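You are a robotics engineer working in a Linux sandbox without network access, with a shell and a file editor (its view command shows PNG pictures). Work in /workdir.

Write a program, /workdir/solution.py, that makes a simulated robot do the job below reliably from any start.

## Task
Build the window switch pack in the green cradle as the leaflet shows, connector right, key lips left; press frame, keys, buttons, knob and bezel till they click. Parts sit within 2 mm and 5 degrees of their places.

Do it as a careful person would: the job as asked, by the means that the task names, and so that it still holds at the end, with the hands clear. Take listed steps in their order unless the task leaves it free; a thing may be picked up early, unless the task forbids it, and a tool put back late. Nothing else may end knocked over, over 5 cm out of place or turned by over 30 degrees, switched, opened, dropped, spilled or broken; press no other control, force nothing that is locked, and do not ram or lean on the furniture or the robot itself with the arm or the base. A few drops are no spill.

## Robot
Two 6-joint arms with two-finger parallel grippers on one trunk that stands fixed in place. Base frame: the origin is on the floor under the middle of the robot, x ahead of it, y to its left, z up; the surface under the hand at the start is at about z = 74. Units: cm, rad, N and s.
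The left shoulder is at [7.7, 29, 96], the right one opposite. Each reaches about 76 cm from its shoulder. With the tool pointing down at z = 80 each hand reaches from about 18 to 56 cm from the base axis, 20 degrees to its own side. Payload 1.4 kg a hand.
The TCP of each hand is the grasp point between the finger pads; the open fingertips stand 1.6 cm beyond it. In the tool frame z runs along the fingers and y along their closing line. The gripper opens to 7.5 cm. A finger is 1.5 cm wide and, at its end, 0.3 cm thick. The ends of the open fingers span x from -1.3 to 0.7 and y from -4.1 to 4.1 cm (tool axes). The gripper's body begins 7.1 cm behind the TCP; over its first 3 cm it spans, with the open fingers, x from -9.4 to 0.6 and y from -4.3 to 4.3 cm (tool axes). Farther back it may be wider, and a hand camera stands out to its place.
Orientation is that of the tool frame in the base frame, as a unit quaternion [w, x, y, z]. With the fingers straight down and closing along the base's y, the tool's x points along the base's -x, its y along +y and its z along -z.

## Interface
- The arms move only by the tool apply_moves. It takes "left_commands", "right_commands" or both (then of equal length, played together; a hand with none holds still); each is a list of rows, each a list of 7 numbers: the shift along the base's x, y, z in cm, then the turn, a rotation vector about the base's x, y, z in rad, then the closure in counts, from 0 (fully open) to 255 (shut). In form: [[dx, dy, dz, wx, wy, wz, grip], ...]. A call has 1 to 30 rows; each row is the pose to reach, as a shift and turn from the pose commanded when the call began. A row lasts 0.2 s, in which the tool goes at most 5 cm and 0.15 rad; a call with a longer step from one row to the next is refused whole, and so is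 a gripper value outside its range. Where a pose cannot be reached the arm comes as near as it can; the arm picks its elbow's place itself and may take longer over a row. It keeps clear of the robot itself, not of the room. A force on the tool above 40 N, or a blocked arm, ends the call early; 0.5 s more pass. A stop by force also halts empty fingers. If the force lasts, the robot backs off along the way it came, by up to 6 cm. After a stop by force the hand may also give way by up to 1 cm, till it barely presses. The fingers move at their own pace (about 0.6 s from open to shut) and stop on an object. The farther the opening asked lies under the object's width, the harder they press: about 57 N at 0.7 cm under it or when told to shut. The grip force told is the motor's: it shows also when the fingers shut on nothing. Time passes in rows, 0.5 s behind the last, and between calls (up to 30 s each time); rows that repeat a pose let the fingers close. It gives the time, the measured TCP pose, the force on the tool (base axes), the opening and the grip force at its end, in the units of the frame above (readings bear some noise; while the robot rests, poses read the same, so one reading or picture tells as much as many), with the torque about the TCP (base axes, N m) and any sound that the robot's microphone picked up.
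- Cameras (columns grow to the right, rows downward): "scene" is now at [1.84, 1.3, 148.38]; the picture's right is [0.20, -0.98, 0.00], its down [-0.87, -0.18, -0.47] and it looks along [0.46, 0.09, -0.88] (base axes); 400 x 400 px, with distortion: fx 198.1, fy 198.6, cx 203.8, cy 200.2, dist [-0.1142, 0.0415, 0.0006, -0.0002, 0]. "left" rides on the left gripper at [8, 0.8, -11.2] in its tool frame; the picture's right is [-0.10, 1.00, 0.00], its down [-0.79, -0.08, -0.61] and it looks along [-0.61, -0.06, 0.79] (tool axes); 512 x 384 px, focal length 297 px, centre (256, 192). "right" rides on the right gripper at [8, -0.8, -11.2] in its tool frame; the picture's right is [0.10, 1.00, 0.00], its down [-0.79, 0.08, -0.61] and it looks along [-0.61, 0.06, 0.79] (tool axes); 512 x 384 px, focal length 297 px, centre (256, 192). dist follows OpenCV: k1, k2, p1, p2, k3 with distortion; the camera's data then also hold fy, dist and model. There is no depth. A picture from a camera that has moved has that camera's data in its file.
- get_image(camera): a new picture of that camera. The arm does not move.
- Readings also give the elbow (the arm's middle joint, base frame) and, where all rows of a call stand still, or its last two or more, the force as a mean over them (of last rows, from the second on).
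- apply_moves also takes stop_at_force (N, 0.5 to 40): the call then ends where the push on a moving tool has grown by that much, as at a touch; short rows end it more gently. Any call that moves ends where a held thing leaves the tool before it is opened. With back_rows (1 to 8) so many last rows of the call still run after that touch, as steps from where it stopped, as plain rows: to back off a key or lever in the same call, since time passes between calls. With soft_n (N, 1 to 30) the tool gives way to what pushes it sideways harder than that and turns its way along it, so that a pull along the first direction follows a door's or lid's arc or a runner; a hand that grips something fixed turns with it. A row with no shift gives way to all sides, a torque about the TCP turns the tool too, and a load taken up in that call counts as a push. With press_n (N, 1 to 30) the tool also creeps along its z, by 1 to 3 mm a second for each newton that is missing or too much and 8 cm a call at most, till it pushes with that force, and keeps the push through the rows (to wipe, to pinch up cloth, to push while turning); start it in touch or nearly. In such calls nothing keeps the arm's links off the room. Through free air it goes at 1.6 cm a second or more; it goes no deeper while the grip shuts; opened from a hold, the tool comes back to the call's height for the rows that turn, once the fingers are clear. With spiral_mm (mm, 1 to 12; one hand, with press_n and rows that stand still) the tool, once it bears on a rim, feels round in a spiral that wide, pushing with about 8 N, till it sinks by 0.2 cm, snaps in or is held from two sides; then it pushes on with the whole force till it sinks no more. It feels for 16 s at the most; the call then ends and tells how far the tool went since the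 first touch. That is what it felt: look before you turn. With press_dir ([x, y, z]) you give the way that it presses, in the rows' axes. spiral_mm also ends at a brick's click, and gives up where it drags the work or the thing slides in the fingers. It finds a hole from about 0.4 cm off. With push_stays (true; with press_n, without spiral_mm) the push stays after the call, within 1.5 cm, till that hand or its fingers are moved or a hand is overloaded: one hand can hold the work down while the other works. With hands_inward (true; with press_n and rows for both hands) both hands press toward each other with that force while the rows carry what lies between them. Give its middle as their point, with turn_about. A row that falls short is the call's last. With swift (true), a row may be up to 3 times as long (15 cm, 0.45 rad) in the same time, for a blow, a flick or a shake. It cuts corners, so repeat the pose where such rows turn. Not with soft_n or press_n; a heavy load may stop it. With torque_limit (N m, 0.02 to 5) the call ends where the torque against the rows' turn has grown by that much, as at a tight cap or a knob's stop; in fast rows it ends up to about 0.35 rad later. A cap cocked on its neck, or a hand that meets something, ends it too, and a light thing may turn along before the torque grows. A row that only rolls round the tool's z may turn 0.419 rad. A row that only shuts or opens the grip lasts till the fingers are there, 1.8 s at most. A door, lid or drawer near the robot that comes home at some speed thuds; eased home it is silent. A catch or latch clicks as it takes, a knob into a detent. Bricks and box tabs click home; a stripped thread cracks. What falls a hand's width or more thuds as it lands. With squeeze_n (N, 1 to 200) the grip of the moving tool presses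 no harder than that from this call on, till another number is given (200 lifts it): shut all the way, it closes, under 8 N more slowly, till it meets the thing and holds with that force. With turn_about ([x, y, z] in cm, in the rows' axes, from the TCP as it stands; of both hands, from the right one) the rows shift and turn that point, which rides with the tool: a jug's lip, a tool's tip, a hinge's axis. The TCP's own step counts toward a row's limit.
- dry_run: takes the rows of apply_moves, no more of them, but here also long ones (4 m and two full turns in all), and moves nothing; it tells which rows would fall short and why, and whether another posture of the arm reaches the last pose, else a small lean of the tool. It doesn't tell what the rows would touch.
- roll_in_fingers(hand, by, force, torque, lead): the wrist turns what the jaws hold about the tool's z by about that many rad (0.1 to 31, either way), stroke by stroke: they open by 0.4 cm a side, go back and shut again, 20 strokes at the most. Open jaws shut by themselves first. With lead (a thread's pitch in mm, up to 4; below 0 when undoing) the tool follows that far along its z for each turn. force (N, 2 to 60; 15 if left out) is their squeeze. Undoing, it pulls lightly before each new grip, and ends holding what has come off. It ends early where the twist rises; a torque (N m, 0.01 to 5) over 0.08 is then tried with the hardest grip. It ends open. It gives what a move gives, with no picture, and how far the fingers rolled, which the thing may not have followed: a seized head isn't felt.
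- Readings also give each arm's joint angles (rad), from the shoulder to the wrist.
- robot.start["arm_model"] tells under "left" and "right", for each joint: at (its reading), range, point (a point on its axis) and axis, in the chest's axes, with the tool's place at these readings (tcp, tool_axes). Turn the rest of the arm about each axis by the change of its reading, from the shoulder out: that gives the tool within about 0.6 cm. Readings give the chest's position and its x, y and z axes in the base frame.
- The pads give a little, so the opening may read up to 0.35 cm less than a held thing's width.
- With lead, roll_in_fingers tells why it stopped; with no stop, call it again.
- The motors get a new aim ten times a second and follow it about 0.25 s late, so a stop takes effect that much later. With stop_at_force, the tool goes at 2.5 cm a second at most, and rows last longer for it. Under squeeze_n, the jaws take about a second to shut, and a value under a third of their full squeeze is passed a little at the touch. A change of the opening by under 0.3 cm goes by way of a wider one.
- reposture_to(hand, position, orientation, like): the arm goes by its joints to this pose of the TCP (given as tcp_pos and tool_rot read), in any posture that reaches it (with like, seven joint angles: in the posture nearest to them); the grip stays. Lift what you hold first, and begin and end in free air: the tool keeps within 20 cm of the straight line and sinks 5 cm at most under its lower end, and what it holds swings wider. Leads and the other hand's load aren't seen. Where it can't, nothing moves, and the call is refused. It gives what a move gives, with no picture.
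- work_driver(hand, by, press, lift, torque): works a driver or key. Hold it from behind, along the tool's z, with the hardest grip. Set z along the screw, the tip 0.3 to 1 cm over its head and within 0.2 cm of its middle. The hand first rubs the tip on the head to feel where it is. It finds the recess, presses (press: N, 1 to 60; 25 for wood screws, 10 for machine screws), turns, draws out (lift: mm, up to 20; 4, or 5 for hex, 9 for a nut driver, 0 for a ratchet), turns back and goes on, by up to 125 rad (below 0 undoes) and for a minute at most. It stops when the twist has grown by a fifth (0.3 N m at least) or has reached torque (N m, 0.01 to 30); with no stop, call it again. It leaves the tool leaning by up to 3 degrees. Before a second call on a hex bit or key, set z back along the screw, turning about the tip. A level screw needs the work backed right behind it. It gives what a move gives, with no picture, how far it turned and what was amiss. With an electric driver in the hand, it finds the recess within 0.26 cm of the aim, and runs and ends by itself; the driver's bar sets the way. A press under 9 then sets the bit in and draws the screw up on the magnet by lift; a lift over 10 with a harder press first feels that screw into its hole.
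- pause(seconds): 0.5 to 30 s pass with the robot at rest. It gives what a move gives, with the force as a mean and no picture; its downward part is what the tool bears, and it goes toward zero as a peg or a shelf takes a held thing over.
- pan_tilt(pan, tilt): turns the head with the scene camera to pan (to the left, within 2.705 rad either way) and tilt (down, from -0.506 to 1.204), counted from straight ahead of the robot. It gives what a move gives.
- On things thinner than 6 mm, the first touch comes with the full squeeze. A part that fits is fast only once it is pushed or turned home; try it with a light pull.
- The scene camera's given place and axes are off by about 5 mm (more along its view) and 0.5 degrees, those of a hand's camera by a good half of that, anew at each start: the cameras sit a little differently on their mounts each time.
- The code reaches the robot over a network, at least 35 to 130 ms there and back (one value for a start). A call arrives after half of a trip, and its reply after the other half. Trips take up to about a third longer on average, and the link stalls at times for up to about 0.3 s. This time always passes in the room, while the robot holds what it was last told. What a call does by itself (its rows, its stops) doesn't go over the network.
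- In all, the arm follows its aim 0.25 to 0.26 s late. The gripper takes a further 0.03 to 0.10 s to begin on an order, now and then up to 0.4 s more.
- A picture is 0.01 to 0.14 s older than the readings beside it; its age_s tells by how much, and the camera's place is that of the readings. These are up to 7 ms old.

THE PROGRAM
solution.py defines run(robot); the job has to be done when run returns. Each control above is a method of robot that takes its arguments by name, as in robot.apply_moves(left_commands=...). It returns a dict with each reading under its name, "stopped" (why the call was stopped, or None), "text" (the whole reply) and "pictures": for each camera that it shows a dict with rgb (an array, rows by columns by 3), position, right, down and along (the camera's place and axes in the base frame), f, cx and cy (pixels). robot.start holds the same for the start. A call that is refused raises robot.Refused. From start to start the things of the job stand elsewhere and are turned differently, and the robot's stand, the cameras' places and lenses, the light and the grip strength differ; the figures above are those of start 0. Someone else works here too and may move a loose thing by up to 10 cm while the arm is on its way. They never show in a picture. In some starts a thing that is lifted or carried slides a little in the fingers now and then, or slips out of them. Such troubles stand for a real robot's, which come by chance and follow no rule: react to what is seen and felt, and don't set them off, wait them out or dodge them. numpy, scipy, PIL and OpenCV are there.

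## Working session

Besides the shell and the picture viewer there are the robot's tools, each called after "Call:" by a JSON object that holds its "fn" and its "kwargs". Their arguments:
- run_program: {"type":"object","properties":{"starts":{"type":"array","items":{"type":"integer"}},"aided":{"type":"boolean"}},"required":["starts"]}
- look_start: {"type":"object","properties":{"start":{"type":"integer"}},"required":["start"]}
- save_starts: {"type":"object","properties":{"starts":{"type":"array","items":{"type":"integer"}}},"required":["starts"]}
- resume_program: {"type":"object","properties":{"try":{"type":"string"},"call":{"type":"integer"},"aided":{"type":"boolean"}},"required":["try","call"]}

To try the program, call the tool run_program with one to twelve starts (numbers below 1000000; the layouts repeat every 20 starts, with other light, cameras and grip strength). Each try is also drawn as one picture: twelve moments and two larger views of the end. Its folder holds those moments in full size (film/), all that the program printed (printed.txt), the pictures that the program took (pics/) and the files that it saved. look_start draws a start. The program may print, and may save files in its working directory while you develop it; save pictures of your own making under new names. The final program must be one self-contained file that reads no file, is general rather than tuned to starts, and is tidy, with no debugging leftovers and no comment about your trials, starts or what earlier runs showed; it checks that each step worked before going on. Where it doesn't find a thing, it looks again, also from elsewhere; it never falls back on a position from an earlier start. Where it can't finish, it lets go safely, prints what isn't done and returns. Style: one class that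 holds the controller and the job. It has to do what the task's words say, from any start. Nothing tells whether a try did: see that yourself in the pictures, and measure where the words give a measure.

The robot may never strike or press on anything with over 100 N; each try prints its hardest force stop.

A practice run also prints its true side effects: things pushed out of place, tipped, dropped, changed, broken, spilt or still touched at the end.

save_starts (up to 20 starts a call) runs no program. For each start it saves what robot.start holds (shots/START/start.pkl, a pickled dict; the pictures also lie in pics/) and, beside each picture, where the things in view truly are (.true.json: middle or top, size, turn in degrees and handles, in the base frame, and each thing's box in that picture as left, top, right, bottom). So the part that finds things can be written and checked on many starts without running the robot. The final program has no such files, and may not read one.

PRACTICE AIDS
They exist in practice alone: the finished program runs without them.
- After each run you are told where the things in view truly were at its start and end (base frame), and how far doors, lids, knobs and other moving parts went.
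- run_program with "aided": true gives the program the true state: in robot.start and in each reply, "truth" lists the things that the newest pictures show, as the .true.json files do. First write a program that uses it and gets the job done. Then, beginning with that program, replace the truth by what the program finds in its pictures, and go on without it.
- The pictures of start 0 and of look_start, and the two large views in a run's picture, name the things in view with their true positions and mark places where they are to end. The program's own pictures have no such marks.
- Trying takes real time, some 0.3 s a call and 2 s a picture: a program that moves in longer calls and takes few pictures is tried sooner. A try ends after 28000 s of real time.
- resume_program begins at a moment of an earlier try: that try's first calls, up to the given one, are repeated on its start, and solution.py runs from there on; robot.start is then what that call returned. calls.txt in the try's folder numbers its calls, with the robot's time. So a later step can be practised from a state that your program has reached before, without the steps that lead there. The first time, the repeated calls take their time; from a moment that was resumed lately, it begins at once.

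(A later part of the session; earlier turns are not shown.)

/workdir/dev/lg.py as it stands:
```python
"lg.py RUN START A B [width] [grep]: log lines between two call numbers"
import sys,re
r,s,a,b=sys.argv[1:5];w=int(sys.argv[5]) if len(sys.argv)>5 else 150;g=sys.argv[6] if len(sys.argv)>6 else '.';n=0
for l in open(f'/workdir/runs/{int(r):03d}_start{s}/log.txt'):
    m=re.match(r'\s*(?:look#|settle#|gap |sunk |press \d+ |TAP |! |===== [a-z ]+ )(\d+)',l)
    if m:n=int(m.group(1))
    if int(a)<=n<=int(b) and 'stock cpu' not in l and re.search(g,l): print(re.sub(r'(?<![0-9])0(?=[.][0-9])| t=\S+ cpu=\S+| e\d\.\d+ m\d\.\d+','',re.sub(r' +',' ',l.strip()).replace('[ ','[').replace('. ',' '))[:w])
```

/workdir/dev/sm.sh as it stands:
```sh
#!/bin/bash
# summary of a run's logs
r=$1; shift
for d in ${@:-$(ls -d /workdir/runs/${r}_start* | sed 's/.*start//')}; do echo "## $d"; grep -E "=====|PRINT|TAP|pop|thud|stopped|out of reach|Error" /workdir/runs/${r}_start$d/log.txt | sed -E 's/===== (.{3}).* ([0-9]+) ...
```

```bash
cd /workdir/dev; cat src/g_see.py
```

```text
    # ------------------------------------------------------------------------------------------------------ seeing

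    def overview(self):
        """A picture from the scene camera, and the pixels in it that the arms may hide."""
        view = picture_view(self.robot.get_image(camera="scene")["pictures"]["scene"])
        return view, np.any([shadowed(view, *self.outline(arm, self.tool(arm))) for arm in self.arms], 0)

    def find_bench(self, choice):
        """Finds the cradle, the mat and the leaflet with the scene camera, which turns if they are not in view.

        choice tells how many of the likeliest places for the cradle have proved wrong.
        """
        for arm in self.arms:
            self.withdraw(arm)
        pan, tilt = self.robot.start["head pan, tilt"]
        for turn in (0, 0.6, -0.6):
            if abs(self.reply["head pan, tilt"][0] - pan - turn) > 0.1:
                self.note(self.robot.pan_tilt(pan=pan + turn, tilt=tilt))
            view, hidden = self.overview()
            mat = mat_coloured(view.soft) & (view.soft[..., 2] > 90)
            pixels = np.argwhere(ndimage.binary_opening(mat, np.ones((5, 5))))[:, ::-1]
            if len(pixels) < 800:
                continue
            within = cv2.fillConvexPoly(np.zeros(mat.shape, np.uint8), cv2.convexHull(pixels.astype(np.int32)), 1) > 0
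            middle = np.median(on_plane(view, pixels, TABLE), 0)
            for _, place in flat_candidates(view, ["cradle"], middle, 40, hidden & ~mat | ~within)[choice:]:
                facing_away = place[:2, 1] @ place[:2, 3] < 0
                self.bench = node(pose((*place[:2, 3], TABLE), (0, 0, heading(place) + np.pi * facing_away)))
                self.cradle = node(pose((0, 0, PLATE)), self.bench, SHAPES["cradle"], kind="cradle", step=None)
                self.mat, bounds = surroundings(view, self.bench, hidden & ~mat)
                self.things, self.room, self.sightings = [self.cradle], self.room[:1] + bounds, []
                self.promise = self.nearness(self.bench.local[:3, 3], 30)
                self.clutter, self.bare = np.full(self.promise.shape, 0.1), np.zeros(self.promise.shape, bool)
                self.survey(view, hidden)
                for arm in self.arms:
                    arm.folded = self.parking_pose(arm)
                return self.calibrate()
        raise Setback("the cradle is not in view")

    def survey(self, view, hidden):
        """Notes where the scene camera shows something on the mat that is not known."""
        level = np.log(view.soft + 20)
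        tint = level - level.mean(2, keepdims=True) * 0.75
        mat = cv2.erode(mat_coloured(view.soft).astype(np.float32), np.ones((3, 3)))[..., None]
        usual = cv2.GaussianBlur(tint * mat, (0, 0), 7) / (cv2.GaussianBlur(mat, (0, 0), 7)[..., None] + 1e-6)
        view.usable = view.usable * ~ndimage.binary_dilation(hidden | silhouettes(view, self.room[:2]), iterations=4)
        self.chart(view, np.clip(norm(tint - usual) * 8 - 1, 0, 1) * ~silhouettes(view, self.things, 4), 150)

    def parking_pose(self, arm):
        """The folded pose that is turned as far from the other arm as the walls allow."""
        tools = np.array([folded_pose(arm.links, outward) for outward in (0.7, 0.35, 0)])
        centres, radii = self.outline(arm, tools)
        return tools[np.minimum((distance_to(self.room[1:], centres) - radii).min(1), 5).argmax()]

    def chart(self, view, surprise, reach):
        """Notes for the cells of the mat in view whether they are bare but for known things, and whether something else lies there."""
        points = self.cells()[:, :, None] + [(x, y, 0) for x, y in itertools.product(np.linspace(-0.8, 0.8, 5), repeat=2)]
        pixels, depth = project(view, points)
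        usable = sample(view.usable, pixels) * (depth > 5) * (depth < reach)
        odd = np.clip(10 * (sample(np.float32(surprise), pixels) * usable).mean(2) - 0.3, 0, 1)
        whole = usable.min(2) > 0.5
        self.clutter = np.where(whole, odd, np.maximum(self.clutter, odd))
        known = silhouettes(view, [thing for thing in self.things if not self.is_loose(thing) or thing.local[2, 3] < 0.3
                                   or thing.kind not in LONG], 2)
        self.bare[whole] = (sample(np.maximum(tones(view.soft)[..., 0], known), pixels).mean(2) - odd)[whole] > 0.93

    def calibration_slopes(self, arm, joints):
        """The hand's pose, and how it changes on the bench with each arm's zero and stand errors and the bench's place."""
        tool, slopes = arm.stand @ chain(arm.links, joints)[0], np.zeros((6, 25))

        def rigid(pivot):
            return np.block([[np.eye(3), np.cross(np.eye(3), tool[:3, 3] - pivot).T], [np.zeros((3, 3)), np.eye(3)]])

        first = 11 * (arm is self.arms[1])
        slopes[:, first:first + 11] = np.c_[jacobian(arm.links, joints, tool[:3, 3]), rigid(arm.links.base)[:, :5]]
        slopes[:, 22:] = -rigid(self.bench.local[:3, 3])[:, [0, 1, 5]]
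        return tool, np.kron(np.eye(2), tool[:3, :3].T) @ slopes

    def calibrate(self):
        """Fits the arms' errors and the bench's place to the hand poses that the pictures have shown."""
        stiffness = np.array([0.01, 0.015, 0.02, 0.04, 0.04, 0.04, 0.3, 0.3, 0.3, 0.012, 0.012] * 2 + [1.2, 1.2, 0.04]) ** -2
        for _ in range(3):
            state = np.r_[*(np.r_[arm.zero, arm.stand_error] for arm in self.arms),
                          (self.bench.local - self.bench.prior)[:2, 3], offset(self.bench.prior, self.bench.local)[5]]
            information, pull = np.diag(stiffness), -stiffness * state
            for arm, joints, seen, certainty in self.sightings[:16] + self.sightings[16:][-50:]:
                tool, slopes = self.calibration_slopes(arm, joints + arm.zero)
                miss = offset(tool, self.bench.local @ seen)
                if len(self.sightings) > 10:
                    certainty = certainty / (1 + miss @ certainty @ miss / 30)
                information += slopes.T @ certainty @ slopes
                pull += slopes.T @ certainty @ miss
            self.doubt = np.linalg.inv(information)
            step = self.doubt @ pull
            for arm, change in zip(self.arms, (step[:11], step[11:22])):
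                arm.zero, arm.stand_error = arm.zero + change[:6], arm.stand_error + change[6:]
                arm.stand = pose(arm.links.base + arm.stand_error[:3], (*arm.stand_error[3:], 0)) @ pose(-arm.links.base)
            self.bench.local = pose((*step[22:24], 0)) @ self.bench.local @ pose(turn=(0, 0, step[24]))

    def hand_nodes(self, arm):
        """The hand as a node that pictures may correct, with its fingers, its palm and what it holds."""
        arm.trim = np.eye(4)
        slopes = self.calibration_slopes(arm, arm.joints)[1]
        arm.hand = node(self.tool(arm), sigma=np.sqrt(np.diag(slopes @ self.doubt @ slopes.T) + HAND_SIGMA ** 2))
        gap = arm.gap if arm.held else arm.opening
        arm.fingers = [node(pose((0, side * gap / 2, 0)), arm.hand, shape) for side, shape in zip(BOTH, FINGERS)]
        if arm.held:
            arm.held.parent = arm.hand
        return arm.fingers + [node(np.eye(4), arm.hand, PALM)]

    def picture(self, arm):
        """A picture from the hand's camera, without the rows that show the gripper's body."""
        view = picture_view(self.robot.get_image(camera=arm.name)["pictures"][arm.name], arm.gains)
        arm.gains, view.usable[288:] = view.gains, 0
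        return view

    def attach(self, arm, view):
        """Puts the view on the hand, and masks the fingers, the other arm, the robot's chest and the leaflet."""
        if len(arm.views) < 4 and not arm.held and arm.opening > 2:
            self.fit_mount(arm, view)
        view.parent, view.local = arm.hand, arm.mount.local
        other = self.other(arm)
        fingers = sorted(other.fingers, key=lambda finger: norm((world(finger) - world(view))[:3, 3]))
        view.usable = view.usable * ~silhouettes(view, arm.fingers + fingers[:1 if other.held else 2], 2)
        view.usable *= ~shadowed(view, *arm_spheres(other.links, self.tool(other), other.joints), self.room[:2])

    def relocate(self, thing, views, scene):
        """Fits a thing that may have moved, or may glare, from several starts, and keeps what agrees best with all the views."""
        origin, prior, sigma, best = thing.local, thing.prior, thing.sigma, (-1,)
        starts = [(np.eye(4), (3, 2), 0), (np.eye(4), (14, 4, 2), 0)]
        if "button" in thing.kind and self.is_loose(thing):
            starts += [(change, reaches, 60) for change, reaches, _ in starts]
        for own in (view for view in views if view.parent is thing.parent and len(views) > 1):
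            tip, camera = moved(inverse(origin), [FINGERTIP, own.local[:3, 3]])
            starts[1:1] = [(pose(unit(camera - tip) * shift), (3, 2), 0) for shift in (0.25, -0.25, 0.5, -0.5)]
        for k, (change, reaches, thing.glare) in enumerate(starts):
            thing.local, thing.prior = origin @ change, prior @ change
            result = fit([(view, thing) for view in views], [thing], scene, reaches)
            weights = np.minimum(result.count, 20)
            score = result.share @ weights / (weights.sum() + 1) - 0.05 * (k > 0) - 0.05 * (reaches[0] > 6)
            best = (score, thing.local, thing.prior, thing.sigma, thing.glare) if score > best[0] else best
            if best[0] > (0.6 if result.count.sum() > 120 else 0.8):
                break
            thing.sigma = np.maximum(sigma, thing.play)
        _, thing.local, thing.prior, thing.sigma, thing.glare = best

    def fit_mount(self, arm, view):
        """Finds how the camera sits on the hand, from the fingers in its first pictures."""
        fingers = [node(finger.local, shape=finger.shape) for finger in arm.fingers]
        arm.views.append((Record(**{**vars(view), "local": np.eye(4), "parent": arm.mount}), fingers))
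        fit([(arm.views[-1][0], finger) for finger in fingers], [arm.mount], fingers, (14, 5, 3) if len(arm.views) == 1 else (3,))
        for reach in (2, 1.5):
            found = [probes(old, finger, pair) for old, pair in arm.views for finger in pair]
            adjust([match(probe, reach) for probe in found if probe], [arm.mount], 0.3 + 0.4 * reach)

    def look(self, arms, focus=()):
        """Takes a picture with each arm's camera and corrects the hands and the things in view by them.

        Each thing that was compared gets, as its share, how much of its outline was found.
        """
        views = [self.picture(arm) for arm in arms]
        scene = self.things + [part for arm in self.arms for part in self.hand_nodes(arm)]
        pairs = []
        for arm, view in zip(arms, views):
            self.attach(arm, view)
            view.scene = scene
            pairs += [(view, thing) for thing in self.landmarks(view, focus)]
            self.register(arm, [pair for pair in pairs if pair[0] is view and among(self.bench, lineage(pair[1]))], scene)
        free = [thing for thing in self.things if thing.sigma is not None and any(thing is pair[1] for pair in pairs)]
        for thing in free:
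            held = among(thing, [arm.held for arm in self.arms])
            thing.before, thing.prior = thing.local, thing.prior if held else thing.local
            if held or max(thing.sigma[:3]) > 0.12:
                self.relocate(thing, [view for view, other in pairs if other is thing], scene)
        free = [arm.hand for arm in arms] + free
        result = fit(pairs, free, scene, (3, 1.5, 1.5))
        for thing in self.things:
            mine = [k for k, pair in enumerate(pairs) if pair[1] is thing]
            thing.count, thing.glare = result.count[mine].sum(), 0
            thing.share = result.share[mine] @ result.count[mine] / max(thing.count, 1)
        self.learn(arms, free, result.information)
        return views

    def register(self, arm, pairs, scene):
        """Places the hand roughly by the things on the bench, searching wider while they do not agree."""
        hand, sigma = arm.hand, arm.hand.sigma
        best = (0.3, hand.local, sigma)
        rolls = (0, 0.08, -0.08, 0.15, -0.15) if norm(sigma[3:]) > 0.04 else (0,)
        for widening, roll in itertools.product((1, 4), rolls):
            hand.local, hand.sigma = hand.prior @ pose(turn=(0, 0, roll)), widening * sigma
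            vague = 300 * (norm(hand.sigma[:3]) / 25 + norm(hand.sigma[3:]))
            result = fit(pairs, [hand], scene, (min(2.5 * vague, 60),) * int(vague > 4) + (12, 5) * int(vague > 10) + (4, 2))
            share = result.share @ result.count / (result.count.sum() + 20 * widening) - 0.02 * widening
            best = (share, hand.local, hand.sigma) if share > best[0] else best
            if share > 0.6 or result.count.sum() < 100 and len(rolls) == 1:
                break
        _, hand.local, hand.sigma = best

    def landmarks(self, view, focus):
        """The things that a picture shows best, and those of special interest."""
        sizes = []
        for thing in self.things:
            pixels, depth = project(view, moved(world(thing), thing.shape.mids[::3]))
            visible = sample(view.usable, pixels) * (depth > 2) * (depth < 45)
            sizes.append(visible.sum() / max(depth.mean(), 10) ** 2 + among(thing, focus))
        return [self.things[k] for k in np.argsort(sizes)[::-1][:9] if sizes[k] > 0.008]

    def learn(self, arms, free, information):
        """Keeps what a fit has shown: how sure the things' places are now, and where the hands truly were."""
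        prior = np.concatenate([np.square(item.sigma) for item in free]) ** -1
        doubt = np.linalg.inv(information + np.diag(prior))
        for thing, sigma in list(zip(free, np.sqrt(np.diag(doubt)).reshape(-1, 6)))[len(arms):]:
            if thing.share > (0.5 if thing.lit else 0.3):
                least = np.repeat([1, 1 / norm(thing.shape.high)], 3) * (0.1 if self.is_loose(thing) else 0.03)
                thing.sigma = np.minimum(thing.sigma, np.maximum(1.5 * sigma, least))
            else:
                thing.local = thing.before
        seen = [inverse(self.bench.local) @ arm.hand.local for arm in self.arms]
        for k, arm in enumerate(arms):
            own = slice(6 * k, 6 * k + 6)
            gained = (np.linalg.inv(doubt[own, own]) - np.diag(prior[own])) / 3
            certainty = gained @ np.linalg.inv(np.eye(6) + np.diag(HAND_SIGMA ** 2) @ gained)
            joints = arm.joints + FLEX * weight_torques(arm.links, arm.joints) - BACKLASH * arm.lead
            if all(old[0] is not arm or np.abs(old[1] - joints).max() > 0.08 for old in self.sightings[-6:]):
                self.sightings.append((arm, joints, seen[arm is self.arms[1]], certainty))
        self.calibrate()
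        for arm, local in zip(self.arms, seen):
            arm.hand.local = self.bench.local @ local
            if among(arm, arms):
                arm.trim = inverse(self.tool(arm)) @ arm.hand.local
< truncated lines 232-237 >
...e(thing.kind)
        return kinds

    def take_stock(self, view, spared=None):
        """Forgets the things that the picture does not show where they were, and looks for those not known."""
        for thing in self.besides(spared):
            if (thing.share < 0.4 and thing.count >= 14 and self.is_loose(thing)
                    or thing.share < 0.3 and thing.count >= 60 and thing.kind in STANDS):
                self.forget(thing, view)
        view.on_mat = self.on_mat(on_plane(view, np.indices(view.usable.shape[::-1]).T, TABLE + 0.6), -3)
        self.spot_large(view, LONG + STANDS[:1])
        self.spot_large(view, STANDS[1:])
        if self.stray in LONG and self.stray in self.missing():
            self.spot_fallen(view, self.stray)
        self.chart(view, self.spot_small(view), 45)

    def is_loose(self, thing):
        return thing.step is None and thing.parent is self.bench and thing.kind not in STANDS + ["cradle"]

    def new_thing(self, kind, place, sigma=None):
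        return node(inverse(self.bench.local) @ place, self.bench, SHAPES[kind], sigma, kind=kind, step=None, share=0, count=0, play=0)

    def refine(self, view, thing, reaches, backdrop=()):
        result = fit([(view, thing)], [thing], [*view.scene, *backdrop], reaches)
        thing.share, thing.count = result.share[0], result.count[0]
        return thing

    def spot_large(self, view, kinds):
        """Adds the missing stands or flat parts of these kinds that the picture shows."""
        wanted = [kind for kind in kinds if kind in self.missing() and kind != self.stray]
        if not wanted:
            return
        hidden = silhouettes(view, [thing for thing in self.things if thing.kind not in STANDS + ["cradle"] * (kinds[0] in LONG)
                                    or thing.kind in STANDS and kinds[0] in STANDS])
        middle = on_plane(view, np.array([256.0, 130]), TABLE)
        found = [self.fit_large(view, *guess) for guess in flat_candidates(view, wanted, middle, 30, hidden | ~view.on_mat)]
        for thing in sorted(found, key=lambda thing: -thing.share):
            taken = any(norm(world(old)[:2, 3] - world(thing)[:2, 3]) < 2.5 for old in self.things if old.kind in kinds)
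            has_room = self.on_mat(world(thing)[:3, 3], 1) and distance_to([self.cradle], moved(world(thing), (0, 0, 0.4))) > 0
            if is_well_seen(view, thing) and has_room and thing.kind in self.missing() and not taken:
                thing.sigma = leeway(thing.local, 0.2, 0.02, *[0.2, 0.03] * (thing.kind in LONG))
                self.enter(thing, view)

    def enter(self, thing, view):
        self.things.append(thing)
        view.scene.append(thing)

    def spot_fallen(self, view, kind):
        """Adds a flat part that may have fallen, whichever way it lies: where most is unexplained, or on the cradle."""
        def fitted(turn, middle, reaches):
            place = bedded(SHAPES[kind], resting(kind, turn, middle), self.things)
            thing = self.new_thing(kind, place, leeway(place, 2, 0.1, 0.3, 0.08))
            if place[2, 3] > TABLE + 0.3:
                thing.shape = SHAPES.get("lifted " + kind, thing.shape)
            thing.turn = turn
            return self.refine(view, thing, reaches)

        def merit(thing):
            return (thing.share - 0.3) * thing.share * np.sqrt(thing.count)

        unknown = cv2.GaussianBlur(np.float32(surprises(view, view.scene) * view.on_mat), (0, 0), 25)
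        middles = [on_plane(view, np.array(cv2.minMaxLoc(unknown)[3], float), TABLE + 1.5), world(self.cradle)[:3, 3]]
        rough = [fitted(rotation((0, 0, yaw)) @ lie, middle, (45, 5, 4)) for middle in middles
                 for lie, period in LIES[kind] for yaw in np.radians(np.arange(0, period, 7.5))]
        found = [self.fit_large(view, *guess) for guess in flat_candidates(view, [kind], middles[0], 30, ~view.on_mat)]
        for guess in sorted(rough, key=merit)[-10:]:
            for thing in (guess, fitted(guess.turn, middle_of(guess), (20, 5, 4))):
                self.turn_right_way(view, thing)
                found.append(self.refine(view, thing, (4, 3, 3, 1.5)))
        self.dbg = found
        best = max(found, key=merit)
        flipped = world(best) @ pose((0, 0, HANDLES[kind][0][3]), (0, np.pi, 0))
        twin = self.refine(view, self.new_thing(kind, flipped, best.sigma), (3, 1.5))
        thing = max(best, twin, key=lambda thing: (thing.share - 0.45) * thing.count)
        least_share = 0.55 if thing.count > 180 else 0.7
        if is_well_seen(view, thing, least_share) and self.on_mat(middle_of(thing), -2) and explained(view, thing) > 0:
            thing.sigma = leeway(thing.local, 0.3, 0.03, 0.3, 0.06)
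            self.enter(thing, view)

    def fit_large(self, view, kind, place):
        """The best fit of a large thing near a place: on the mat or on a stand, tilted, or shifted along its length."""
        sight, best = place[:3, 3] - world(view)[:3, 3], None
        lies = [(0, 0.012, 0.002), (1.15, 0.15, 0.004), (0.6, 0.5, 0.08)][:1 if kind in STANDS else 3]
        for shift, (height, rise, lean) in itertools.product((0, 2, -2), lies):
            top = moved(place, (shift, 0, 0)) + sight / sight[2] * (height + 0.6 * SHAPES[kind].high[2] - 1.2)
            start = pose((*top[:2], TABLE + height), place[:3, :3])
            on_unseen_stand = height > 0 and kind == "board" and "rails" in self.missing()
            backdrop = [node(raised(start, -height), shape=SHAPES["stand"])] * on_unseen_stand
            thing = self.refine(view, self.new_thing(kind, start, leeway(start, 1, 0.1, rise, lean)), (12, 5, 4, 3), backdrop)
            if thing.share > 0.45:
                self.turn_right_way(view, thing)
                self.refine(view, thing, (4, 3, 1.5), backdrop)
            best = thing if best is None or thing.share > best.share else best
            if not (0.25 if shift else 0.15) < best.share < (0.8 if shift else 0.9):
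                break
        return best

    def turn_right_way(self, view, thing):
        """Turns a nearly symmetric thing by half a turn if the picture says so."""
        twin = node(thing.local @ pose(turn=(0, 0, np.pi)), thing.parent, thing.shape)
        fits = colour_fits(view, view.usable, [thing, twin], moved(world(thing), (0, 0, thing.shape.high[2] / 2)))
        if fits[1][0] > fits[0][0] + 0.03:
            thing.local = thing.prior = twin.local

    def tell_faces(self, view, thing):
        """Tells by the marks on its faces, and by its outline, which way round a small part fills its box."""
        places = world(thing) @ look_alikes(thing.shape)
        twins = [self.new_thing(thing.kind, place, leeway(place, 0.3, 0.1, *ROCKING)) for place in places]
        bare_view, misfits, margin = Record(**{**vars(view), "scene": [old for old in view.scene if old is not thing]}), 0, 0.03
        if "button" not in thing.kind:
            shares = np.array([self.refine(bare_view, twin, (8, 3, 2)).share for twin in twins])
            gains = np.array([gain for gain, _, _ in colour_fits(view, view.usable, twins, middle_of(thing))])
            misfits, margin = -2 * gains - 4 * shares, 0.7
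        misfits = misfits + mark_misfits(view, twins)
        self.dbg = (misfits, twins)
        if misfits.min() < misfits[0] - margin:
            twin = twins[misfits.argmin()]
            thing.local, thing.share = twin.local, max(thing.share, twin.share)
            thing.sigma = leeway(thing.local, 0.1, 0.05, *ROCKING)

    def spot_small(self, view):
        """Adds the small parts that the picture shows; returns what is still unexplained in it."""
        surprise = surprises(view, view.scene)
        for kinds, pixel, radius in colour_patches(view, surprise):
            middle = on_plane(view, pixel, TABLE + 0.8)
            distance = norm(middle - world(view)[:3, 3])
            column, row = pixel.astype(int)
            plausible = (0.4 if len(kinds) > 1 else 0.2) < radius * distance / view.focal < 1.8
            if plausible and distance < 42 and self.on_mat(middle, -2) and surprise[row - 1:row + 2, column - 1:column + 2].any():
                thing = self.identify(view, surprise, kinds, middle)
                if not thing and self.stray in kinds and self.stray in self.missing():
                    sight = on_plane(view, pixel, TABLE + np.linspace(5, 0.8, 22)[:, None])
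                    middle = sight[(ground(self.things, sight) + 0.85 > sight[:, 2]).argmax()]
                    thing = self.identify(view, surprise, [self.stray], middle, (0.25, 0.25))
                if thing:
                    self.enter(thing, view)
                    surprise = surprise * ~silhouettes(view, [thing], 2)
        return surprise

    def on_mat(self, points, margin):
        """Whether points lie over the mat and in front of the leaflet."""
        beyond = np.abs(moved(inverse(self.bench.local), points)[..., :2] - self.mat.mean(0)) - np.ptp(self.mat, axis=0) / 2
        at_leaflet = moved(inverse(world(self.room[1])), points)
        return (beyond.max(-1) < -margin) & ((at_leaflet[..., 1] < -margin) | (np.abs(at_leaflet[..., 0]) > 21.5 + margin))

    def identify(self, view, surprise, kinds, middle, unevenness=()):
        """The small part, and the way it lies, that explains the picture best around a point; None if none does.

        unevenness tells by how much a part that lies on other things may be raised and may lean.
        """
        best = None
        for tumbled in (False, True):
            guesses = [self.new_thing(kind, resting(kind, rotation((0, 0, yaw)) @ lie, middle - (0, 0, 0.8)))
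                       for kind in kinds for lie, period in LIES[kind.split()[-1]][tumbled:None if tumbled else 1]
                       for yaw in np.radians(np.arange(0, period, 15))]
            fits = colour_fits(view, surprise, guesses, middle, 8)
            for thing, (gain, right_tone, shift) in sorted(zip(guesses, fits), key=lambda pair: -pair[1][0])[:2 + 2 * len(kinds)]:
                place = pose(shift) @ world(thing)
                whole = sample(view.usable, project(view, moved(place, box_corners(thing.shape)))[0]).mean()
                if whole < 0.8 or right_tone < 0.6:
                    continue
                thing = self.new_thing(thing.kind, place, leeway(place, 0.25, 0.2, *(unevenness or ROCKING * tumbled)))
                self.refine(view, thing, (4,) * len(unevenness) + (3, 2, 1.5))
                centre = middle_of(thing)
                (gain, _, _), = colour_fits(view, surprise, [thing], centre)
                thing.merit = gain * (0.5 + thing.share) * (0.85 if tumbled else 1)
                if thing.share > 0.7 and thing.count >= 12 and gain > 0.25 and distance_to(self.things, centre) > 0.25:
                    best = thing if best is None or thing.merit > best.merit else best
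            if best and best.share > 0.88:
                break
        return best

    def view_point(self, point, distance=30, pixel=(256, 85), arms=None, avoid=None):
        """Brings a hand's camera over a point, looking down as steeply as it can, and returns that arm.

        avoid collects the directions that the point has been seen from; a new one is preferred.
        """
        options = []
        for arm in arms or [arm for arm in self.arms if not arm.held]:
            tools, sights, cost = self.vantages(arm, point, distance, pixel)
            if len(tools):
                cost += 2 * np.arccos(sights[:, 2]) + 0.5 * (self.separation(arm, tools) < 0)
                for sight in avoid or []:
                    cost += 2 * np.exp(-(norm(sights - sight) / 0.4) ** 2)
                options.append((cost.min(), arm, tools[cost.argmin()], sights[cost.argmin()]))
        if not options:
            return None
        _, arm, tool, sight = min(options, key=lambda option: option[0])
        if avoid is not None:
            avoid.append(sight)
        centres, radii = self.outline(self.other(arm), self.tool(self.other(arm)))
        if (norm(np.cross(centres - point, sight)) - radii).min() < 0.45 * distance:
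            self.withdraw(self.other(arm))
        arm.opening = (6, 3, 5, 4, NARROW)[len(arm.views)]
        self.travel(arm, tool)
        return arm

    def calibrate_arms(self):
        """Shows the cradle to each hand's camera from several sides."""
        for arm in sorted(self.arms, key=lambda arm: norm(arm.links.base - self.bench.local[:3, 3])):
            sights, good = [], 0
            for distance, pixel in [(24, (256, 85)), (19, (256, 85)), (27, (95, 120)), (27, (417, 120))] * 2:
                if good < 4 and self.view_point(world(self.cradle)[:3, 3], distance, pixel, [arm], sights):
                    kept = len(self.sightings)
                    view, = self.look([arm], [self.cradle])
                    if self.cradle.share > 0.45:
                        good += 1
                        self.take_stock(view)
                    else:
                        del self.sightings[kept:]
                        self.calibrate()
            if good < 2:
                raise Setback(f"the {arm.name} hand's camera does not find the cradle")

    def search(self, done, views=16):
        """Looks over the mat until done() holds, each time where something unknown is likeliest to lie."""
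        sights = []
        for k in range(views):
            if done():
                break
            if k % 4 == 0:
                for arm in self.arms[:k]:
                    self.withdraw(arm)
                self.survey(*self.overview())
            cells = self.cells()
            interest = ndimage.gaussian_filter(self.clutter * self.on_mat(cells, 1.5) + 0.002, 1.5, mode="constant")
            point = cells.reshape(-1, 3)[(np.sqrt(interest) * self.promise).argmax()]
            self.promise *= 1 - 0.7 * self.nearness(point, 7)
            arm = self.view_point(point, avoid=sights)
            del sights[:-2]
            if arm:
                self.take_stock(*self.look([arm]))
        return done()

    def nearness(self, point, radius):
        """For each cell of the mat: 1 near the point, falling to 0 beyond the radius."""
        return self.on_mat(self.cells(), 0) / (1 + (norm((self.cells() - point)[..., :2]) / radius) ** 4)

    def cells(self):
        """A grid of points over the mat."""
        x, y = np.meshgrid(*(np.arange(low + 1, high, 2) for low, high in self.mat.T))
        return moved(self.bench.local, np.stack([x, y, np.ones_like(x)], -1))

    def forget(self, thing, *views):
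        """Drops a thing from the map and from what views expect; the next search begins around where it was."""
        near = self.nearness(world(thing)[:3, 3], 11)
        self.promise, self.clutter = np.maximum(self.promise, 1.5 * near), np.maximum(self.clutter, 0.1 * near)
        self.things = self.besides(thing)
        for view in views:
            view.scene = [other for other in view.scene if other is not thing]
```

```bash
cd /workdir/dev; cat ed.py; cat lib.py; cat s2.sh; cat l.sh; W=150 sh l.sh 037 99 0 70 '.' | head -70
```

```text
"tiny source editing helpers: put(file,text) replaces top-level defs / methods by name; sub(file,a,b)"
import re,glob
def path(f): return glob.glob(f'/workdir/dev/src/{f}*.py')[0] if len(f)==1 else f
def span(s,name,ind):
    m=re.search(rf'^{ind}def {name}\(',s,re.M)
    if not m: return None
    e=re.search(rf'\n\n+(?= {{0,{len(ind)}}}\S)',s[m.start():])
    return m.start(),(m.start()+e.start() if e else len(s.rstrip('\n')))
def put(f,text):
    p=path(f);s=open(p).read();text=text.strip('\n');ind=re.match(' *',text).group();last=None
    for d in re.split(rf'\n\n+(?={ind}def )',text):
        name=re.match(r' *def (\w+)',d).group(1);sp=span(s,name,ind);gap='\n\n' if ind else '\n\n\n'
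        if sp: s=s[:sp[0]]+d+s[sp[1]:]
        elif last: e=span(s,last,ind)[1]; s=s[:e]+gap+d+s[e:]
        else: s=s.rstrip('\n')+gap+d+'\n'
        last=name
    open(p,'w').write(s)
def drop(f,*names):
    p=path(f);s=open(p).read()
    for n in names:
        a,b=span(s,n,'') or span(s,n,'    '); s=s[:a].rstrip('\n')+s[b:]
    open(p,'w').write(s)
def sub(f,a,b):
    p=path(f);s=open(p).read();assert s.count(a)==1,(a,s.count(a));open(p,'w').write(s.replace(a,b))
import glob,pickle,sys,time,json,os
os.environ['OMP_NUM_THREADS']=os.environ['OPENBLAS_NUM_THREADS']='1'
SRC=''.join(open(f).read() for f in sorted(glob.glob('/workdir/dev/src/*.py')));open('/tmp/all.py','w').write(SRC)
exec(compile(SRC,'/tmp/all.py','exec'))
from mont import mont,crop
np.set_printoptions(precision=2,suppress=True,linewidth=190)
def rundir(n,s=None): return sorted(glob.glob(f'/workdir/runs/{int(n):03d}_start'+('*' if s is None else str(s))))[0]
def u8(im,gamma=1): return np.clip(255*(np.maximum(im,0)/255)**gamma,0,255).astype(np.uint8)
def draw(view,found,s=2,box=None,gamma=.7,flip=True):
    im=cv2.resize(u8(view.image,gamma),None,fx=s,fy=s,interpolation=cv2.INTER_CUBIC); allp=[]
    for p in found:
        if not p or p.view is not view: continue
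        px=project(view,moved(world(p.thing),p.points))[0]; allp.append(px)
        for a,d,m,w in zip(px,p.along,p.miss,p.score):
            c=(0,255,0) if abs(m)<.5 and w>.5 else (255,255,0) if abs(m)<1 and w>.5 else (255,0,0)
            cv2.line(im,tuple((((a-d*.25+.5)*s-.5)*16).astype(int)),tuple((((a+d*.25+.5)*s-.5)*16).astype(int)),c,1,cv2.LINE_AA,4)
    if box=='auto':
        P=np.vstack(allp); box=np.r_[np.maximum(P.min(0)-10,0),P.max(0)+10].astype(int)
    if box is not None: im=im[int(box[1]*s):int(box[3]*s),int(box[0]*s):int(box[2]*s)]
    return im[::-1,::-1].copy() if flip else im
def calls(d,pics=True):
    f=open(d+'/calls.pkl','rb');out=[];files=sorted(glob.glob(d+'/pics/*.png'),key=lambda x:int(os.path.basename(x).split('_')[0]))[3:]
    while True:
        try: c=pickle.load(f)
        except Exception: return out
        if c[0]=='get_image':
            for cam,p in c[2]['pictures'].items():
                p['file']=files.pop(0); assert cam in p['file']
                if pics: p['rgb']=cv2.imread(p['file'])[...,::-1]
        out.append(c)
def state(run,s,n):
    "builder with arms' readings after call n, and things of the last look"
    C=calls(rundir(run,s),False)
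    class R: start=C[0][2]
    b=SwitchPackBuilder(R);b.C=C
    for c in C[1:]:
        if c[0]=='mark': b.m=c[1]
        elif c[0]!='dry_run':
            if c[2]['n']>n: b.next=c;break
            if c[0]!='get_image': b.note(c[2])
    return b
def looks(run,s,pick=lambda m:True):
    "yields (mark, views, things, scene) with the logged poses"
    C=calls(rundir(run,s),False);gains={}
    for i,c in enumerate(C):
        if c[0]=='mark' and c[1]['tag']=='look' and pick(c[1]):
            m=c[1];things=[node(t['pose'],shape=SHAPES[t['kind']],kind=t['kind'],t=t) for t in m['things']];F=[];P=[]
            for t in things: t.lit=not t.t['held'] or t.t['built'] or t.kind in LONG
            for a in m['arms']:
                h=node(a['hand']);F+=[node(pose((0,sd*a['gap']/2,0)),h,f,kind='finger') for sd,f in zip(BOTH,FINGERS)];P.append(node(np.eye(4),h,PALM,kind='palm'))
            V=[]
            for g,cam in zip([x for x in C[max(i-6,0):i] if x[0]=='get_image'][-len(m['cams']):],m['cams']):
                (name,p),=g[2]['pictures'].items();v=picture_view({**p,'rgb':cv2.imread(p['file'])[...,::-1]},gains.get(name));gains[name]=v.gains
                v.local=v.prior=cam;v.usable[288:]=0;v.usable*=~silhouettes(v,F,2);v.name=name;v.cam=(run,s,name);v.truth=g[2].get('truth');V.append(v)
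            yield m,V,things,things+F+P
def rebuilt(run,s,pick=lambda m:True):
    "yields (builder, mark, views) as they were just after each look"
    C=calls(rundir(run,s),False)
    class R: start=C[0][2]
    for m,V,things,scene in looks(run,s,pick):
        b=SwitchPackBuilder(R);b.bench=node(m['bench']);b.mat=m['mat'];b.room=b.room[:1]+[node(m['leaflet'],b.bench,SHAPES['leaflet'])]
        hi=b.mat[1];b.room+=[node(np.eye(4),b.bench,shape_of([w],50)) for w in (block(hi[0]+1,hi[0]+30,-90,90,-1,90,MAT),block(-90,90,hi[1]+6,hi[1]+30,-1,90,MAT))]
        for t in things: t.local=t.prior=inverse(m['bench'])@t.local;t.parent=b.bench;t.share,t.count,t.sigma=t.t['share'],t.t['count'],t.t['sigma'];t.step=STEPS[0] if t.t['built'] else None;t.play=0
        b.things=things;b.cradle=things[0];b.built=[t for t in things if t.step]
        b.promise=b.nearness(b.bench.local[:3,3],30);b.clutter=0*b.promise;b.bare=b.promise>-1
        for a,h in zip(b.arms,m['arms']): a.zero,a.joints,a.lead,a.opening=h['zero'],h['joints'],h['lead'],h['opening'];a.gap=h['gap'];a.mount.local=h['mount'];a.stand=h['hand']@inverse(b.tool(a))
        for v in V: v.scene=list(scene)
        yield b,m,V
bash sm.sh $@ | sed -E 's/ (hou|boa|pad|fra|pus|sil|bla|red|kno|gre|blu|bez)[0-9]+( (hou|boa|pad|fra|pus|sil|bla|red|kno|gre|blu|bez)[0-9]+)* ((hou|boa|pad|fra|pus|sil|bla|red|kno|gre|blu|bez)[0-9]+)/ \4/g; s/! The switch pack is built./OK/' | paste - - | cut -c1-700
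python3 lg.py $1 $2 $3 $4 300 "${5:-.}" | grep -v -E "so far.: [^,]*(, the hardest at [0-9]+ N.)?}$" | sed -E 's/array\(//g; s/[][(),]/ /g; s/  +/ /g; s/ button//g; s/PRINT Trying again: the/!/' | cut -c1-${W:-110}
view 0 0. left
look#9 l -.1 -.1 0 -0 0 -0 *cra.93
+ new bezel@ 15.1 10.5 -.3 -178/1 s.90x235
+ new pusher@ -.1 9.4 0 98/0 s.85x38
+ new pusher@ -8.9 4.9 0 64/0 s1.00x40
+ new silver key@ 14.4 3.1 0 7/0 s.99x76
+ new silver key@ 10.3 4.1 0 -0/0 s.99x83
+ new knob@ -10.2 -6.9 -0 48/0 s.97x45
view 0 0. left
look#11 l .5 -.1 -.4 -.1 -.2 .1 *cra.95
+ new pusher@ 15.2 -4.8 -0 74/0 s.93x42
+ new red@ 20 3.7 0 84/0 s.99x32
+ new black key@ 11.4 -3.1 -0 -127/0 s.92x59
+ new black key@ 19.7 -5 -0 -53/0 s.94x45
view -0 0. left
look#13 l -.5 -.3 .5 .3 -.1 -0 *cra.96
+ new housing@ -15.2 12.1 -.2 0/1 s.91x156
view 0 0. left
look#16 l .3 -.2 -.5 -.2 .1 .1 *cra.97
+ new pusher@ 11.4 -9.7 0 75/0 s.88x42
+ new green@ 14.2 -14.1 0 117/0 s.97x25
view -0 0. right
look#19 r -.1 .1 -0 0 0 0 *cra.97
+ new rack@ -0 -10.2 -0 -180/0 s.98x123
+ new blue@ .1 -19.3 0 63/0 s1.00x32
view 0 0. right
look#21 r 0 -0 0 -.1 -0 -.1 *cra.96
view 0 0. right
look#23 r .3 -.1 .1 -.1 -.1 -.1 *cra.96
view 0 0. right
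look#25 r -.2 -.4 -.2 -0 -.1 .1 *cra.95
view -18 -1. left
look#28 l .2 -.5 .1 -.1 -.2 0 
+ new board@ -21.5 4.8 -.1 -1/0 s.93x215
+ new frame@ -10.3 -17.9 .7 -2/5 s.83x260
view -18 -13. right
look#31 r .2 .6 -.3 .1 .3 -.1 
+ new pad@ -21.8 -8.9 1.4 1/1 s.79x228
+ new rest@ -20.8 -16.5 -0 180/0 s.99x82
+ new rails@ -20.8 -.2 -0 180/0 s.78x141
===== housing 31 107.5
plan housing@ -15.2 12.4 -.2 -0/1 s.99x169 'left' 15 .6 False 
look#33 l -.2 -.4 -.5 -.1 .1 -0 *hou.03 rai.45
+ new housing@ -7.7 15.9 -0 -2/0 s.92x113
plan housing@ -7.7 15.9 -0 -2/0 s.92x113 'left' 20 .6 False 
look#36 l -.5 -.5 .1 -.1 -.1 -.1 rai.53 *hou.78
settle#37 -.9 -1.5 -1 .8
settle#38 -2 -.7 0 1 1.1 -.8 .5 .6
gap 41 4.91 5.0 -.4 0 1.8 0 0 0 
look#42 l -.7 -.2 .3 -.1 -.1 -0 *hou.86 held -.6 .2 .9 .2 .3 .4 
look#47 l -0 .2 -.2 0 0 0 r -.4 .4 -.1 .1 .1 -0 *cra.86 *hou.67 held -.7 .2 .8 .1 .1 .5 
settle#48 -4 1.2 -2.3 4 -.5 .6 -1.8 .9
look#54 l 0 .1 .1 0 0 .1 r -.4 .7 -.2 .1 .1 -.1 *cra.83 *hou.65 held 0 -.1 0 0 -0 -.1 
settle#54 -.6 .4 -2.1 .6
sunk 55 -1.5 -.6 3.6 .1 .5 -.1 
press 1 57 .3 -1 .4 
look#61 l .1 -0 .1 .1 0 0 r -.4 .8 -.1 .1 0 -.1 *cra.93 *hou.81
seat -.3 -.5 0 -.1 .1 .1 .81 46.8 11.2 75.7 -45.0 0 74.8 76.6 
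===== board 61 166.2
plan board@ -21.6 4.8 -0 -2/0 s.88x75 'left' 0 3.8 True 
look#65 l .4 -.2 -.2 -.1 0 0 *boa.91
settle#66 .3 .5 .1 .4
settle#67 -1.7 -.5 -.2 1 -.2 -.4 -.2 .3
```

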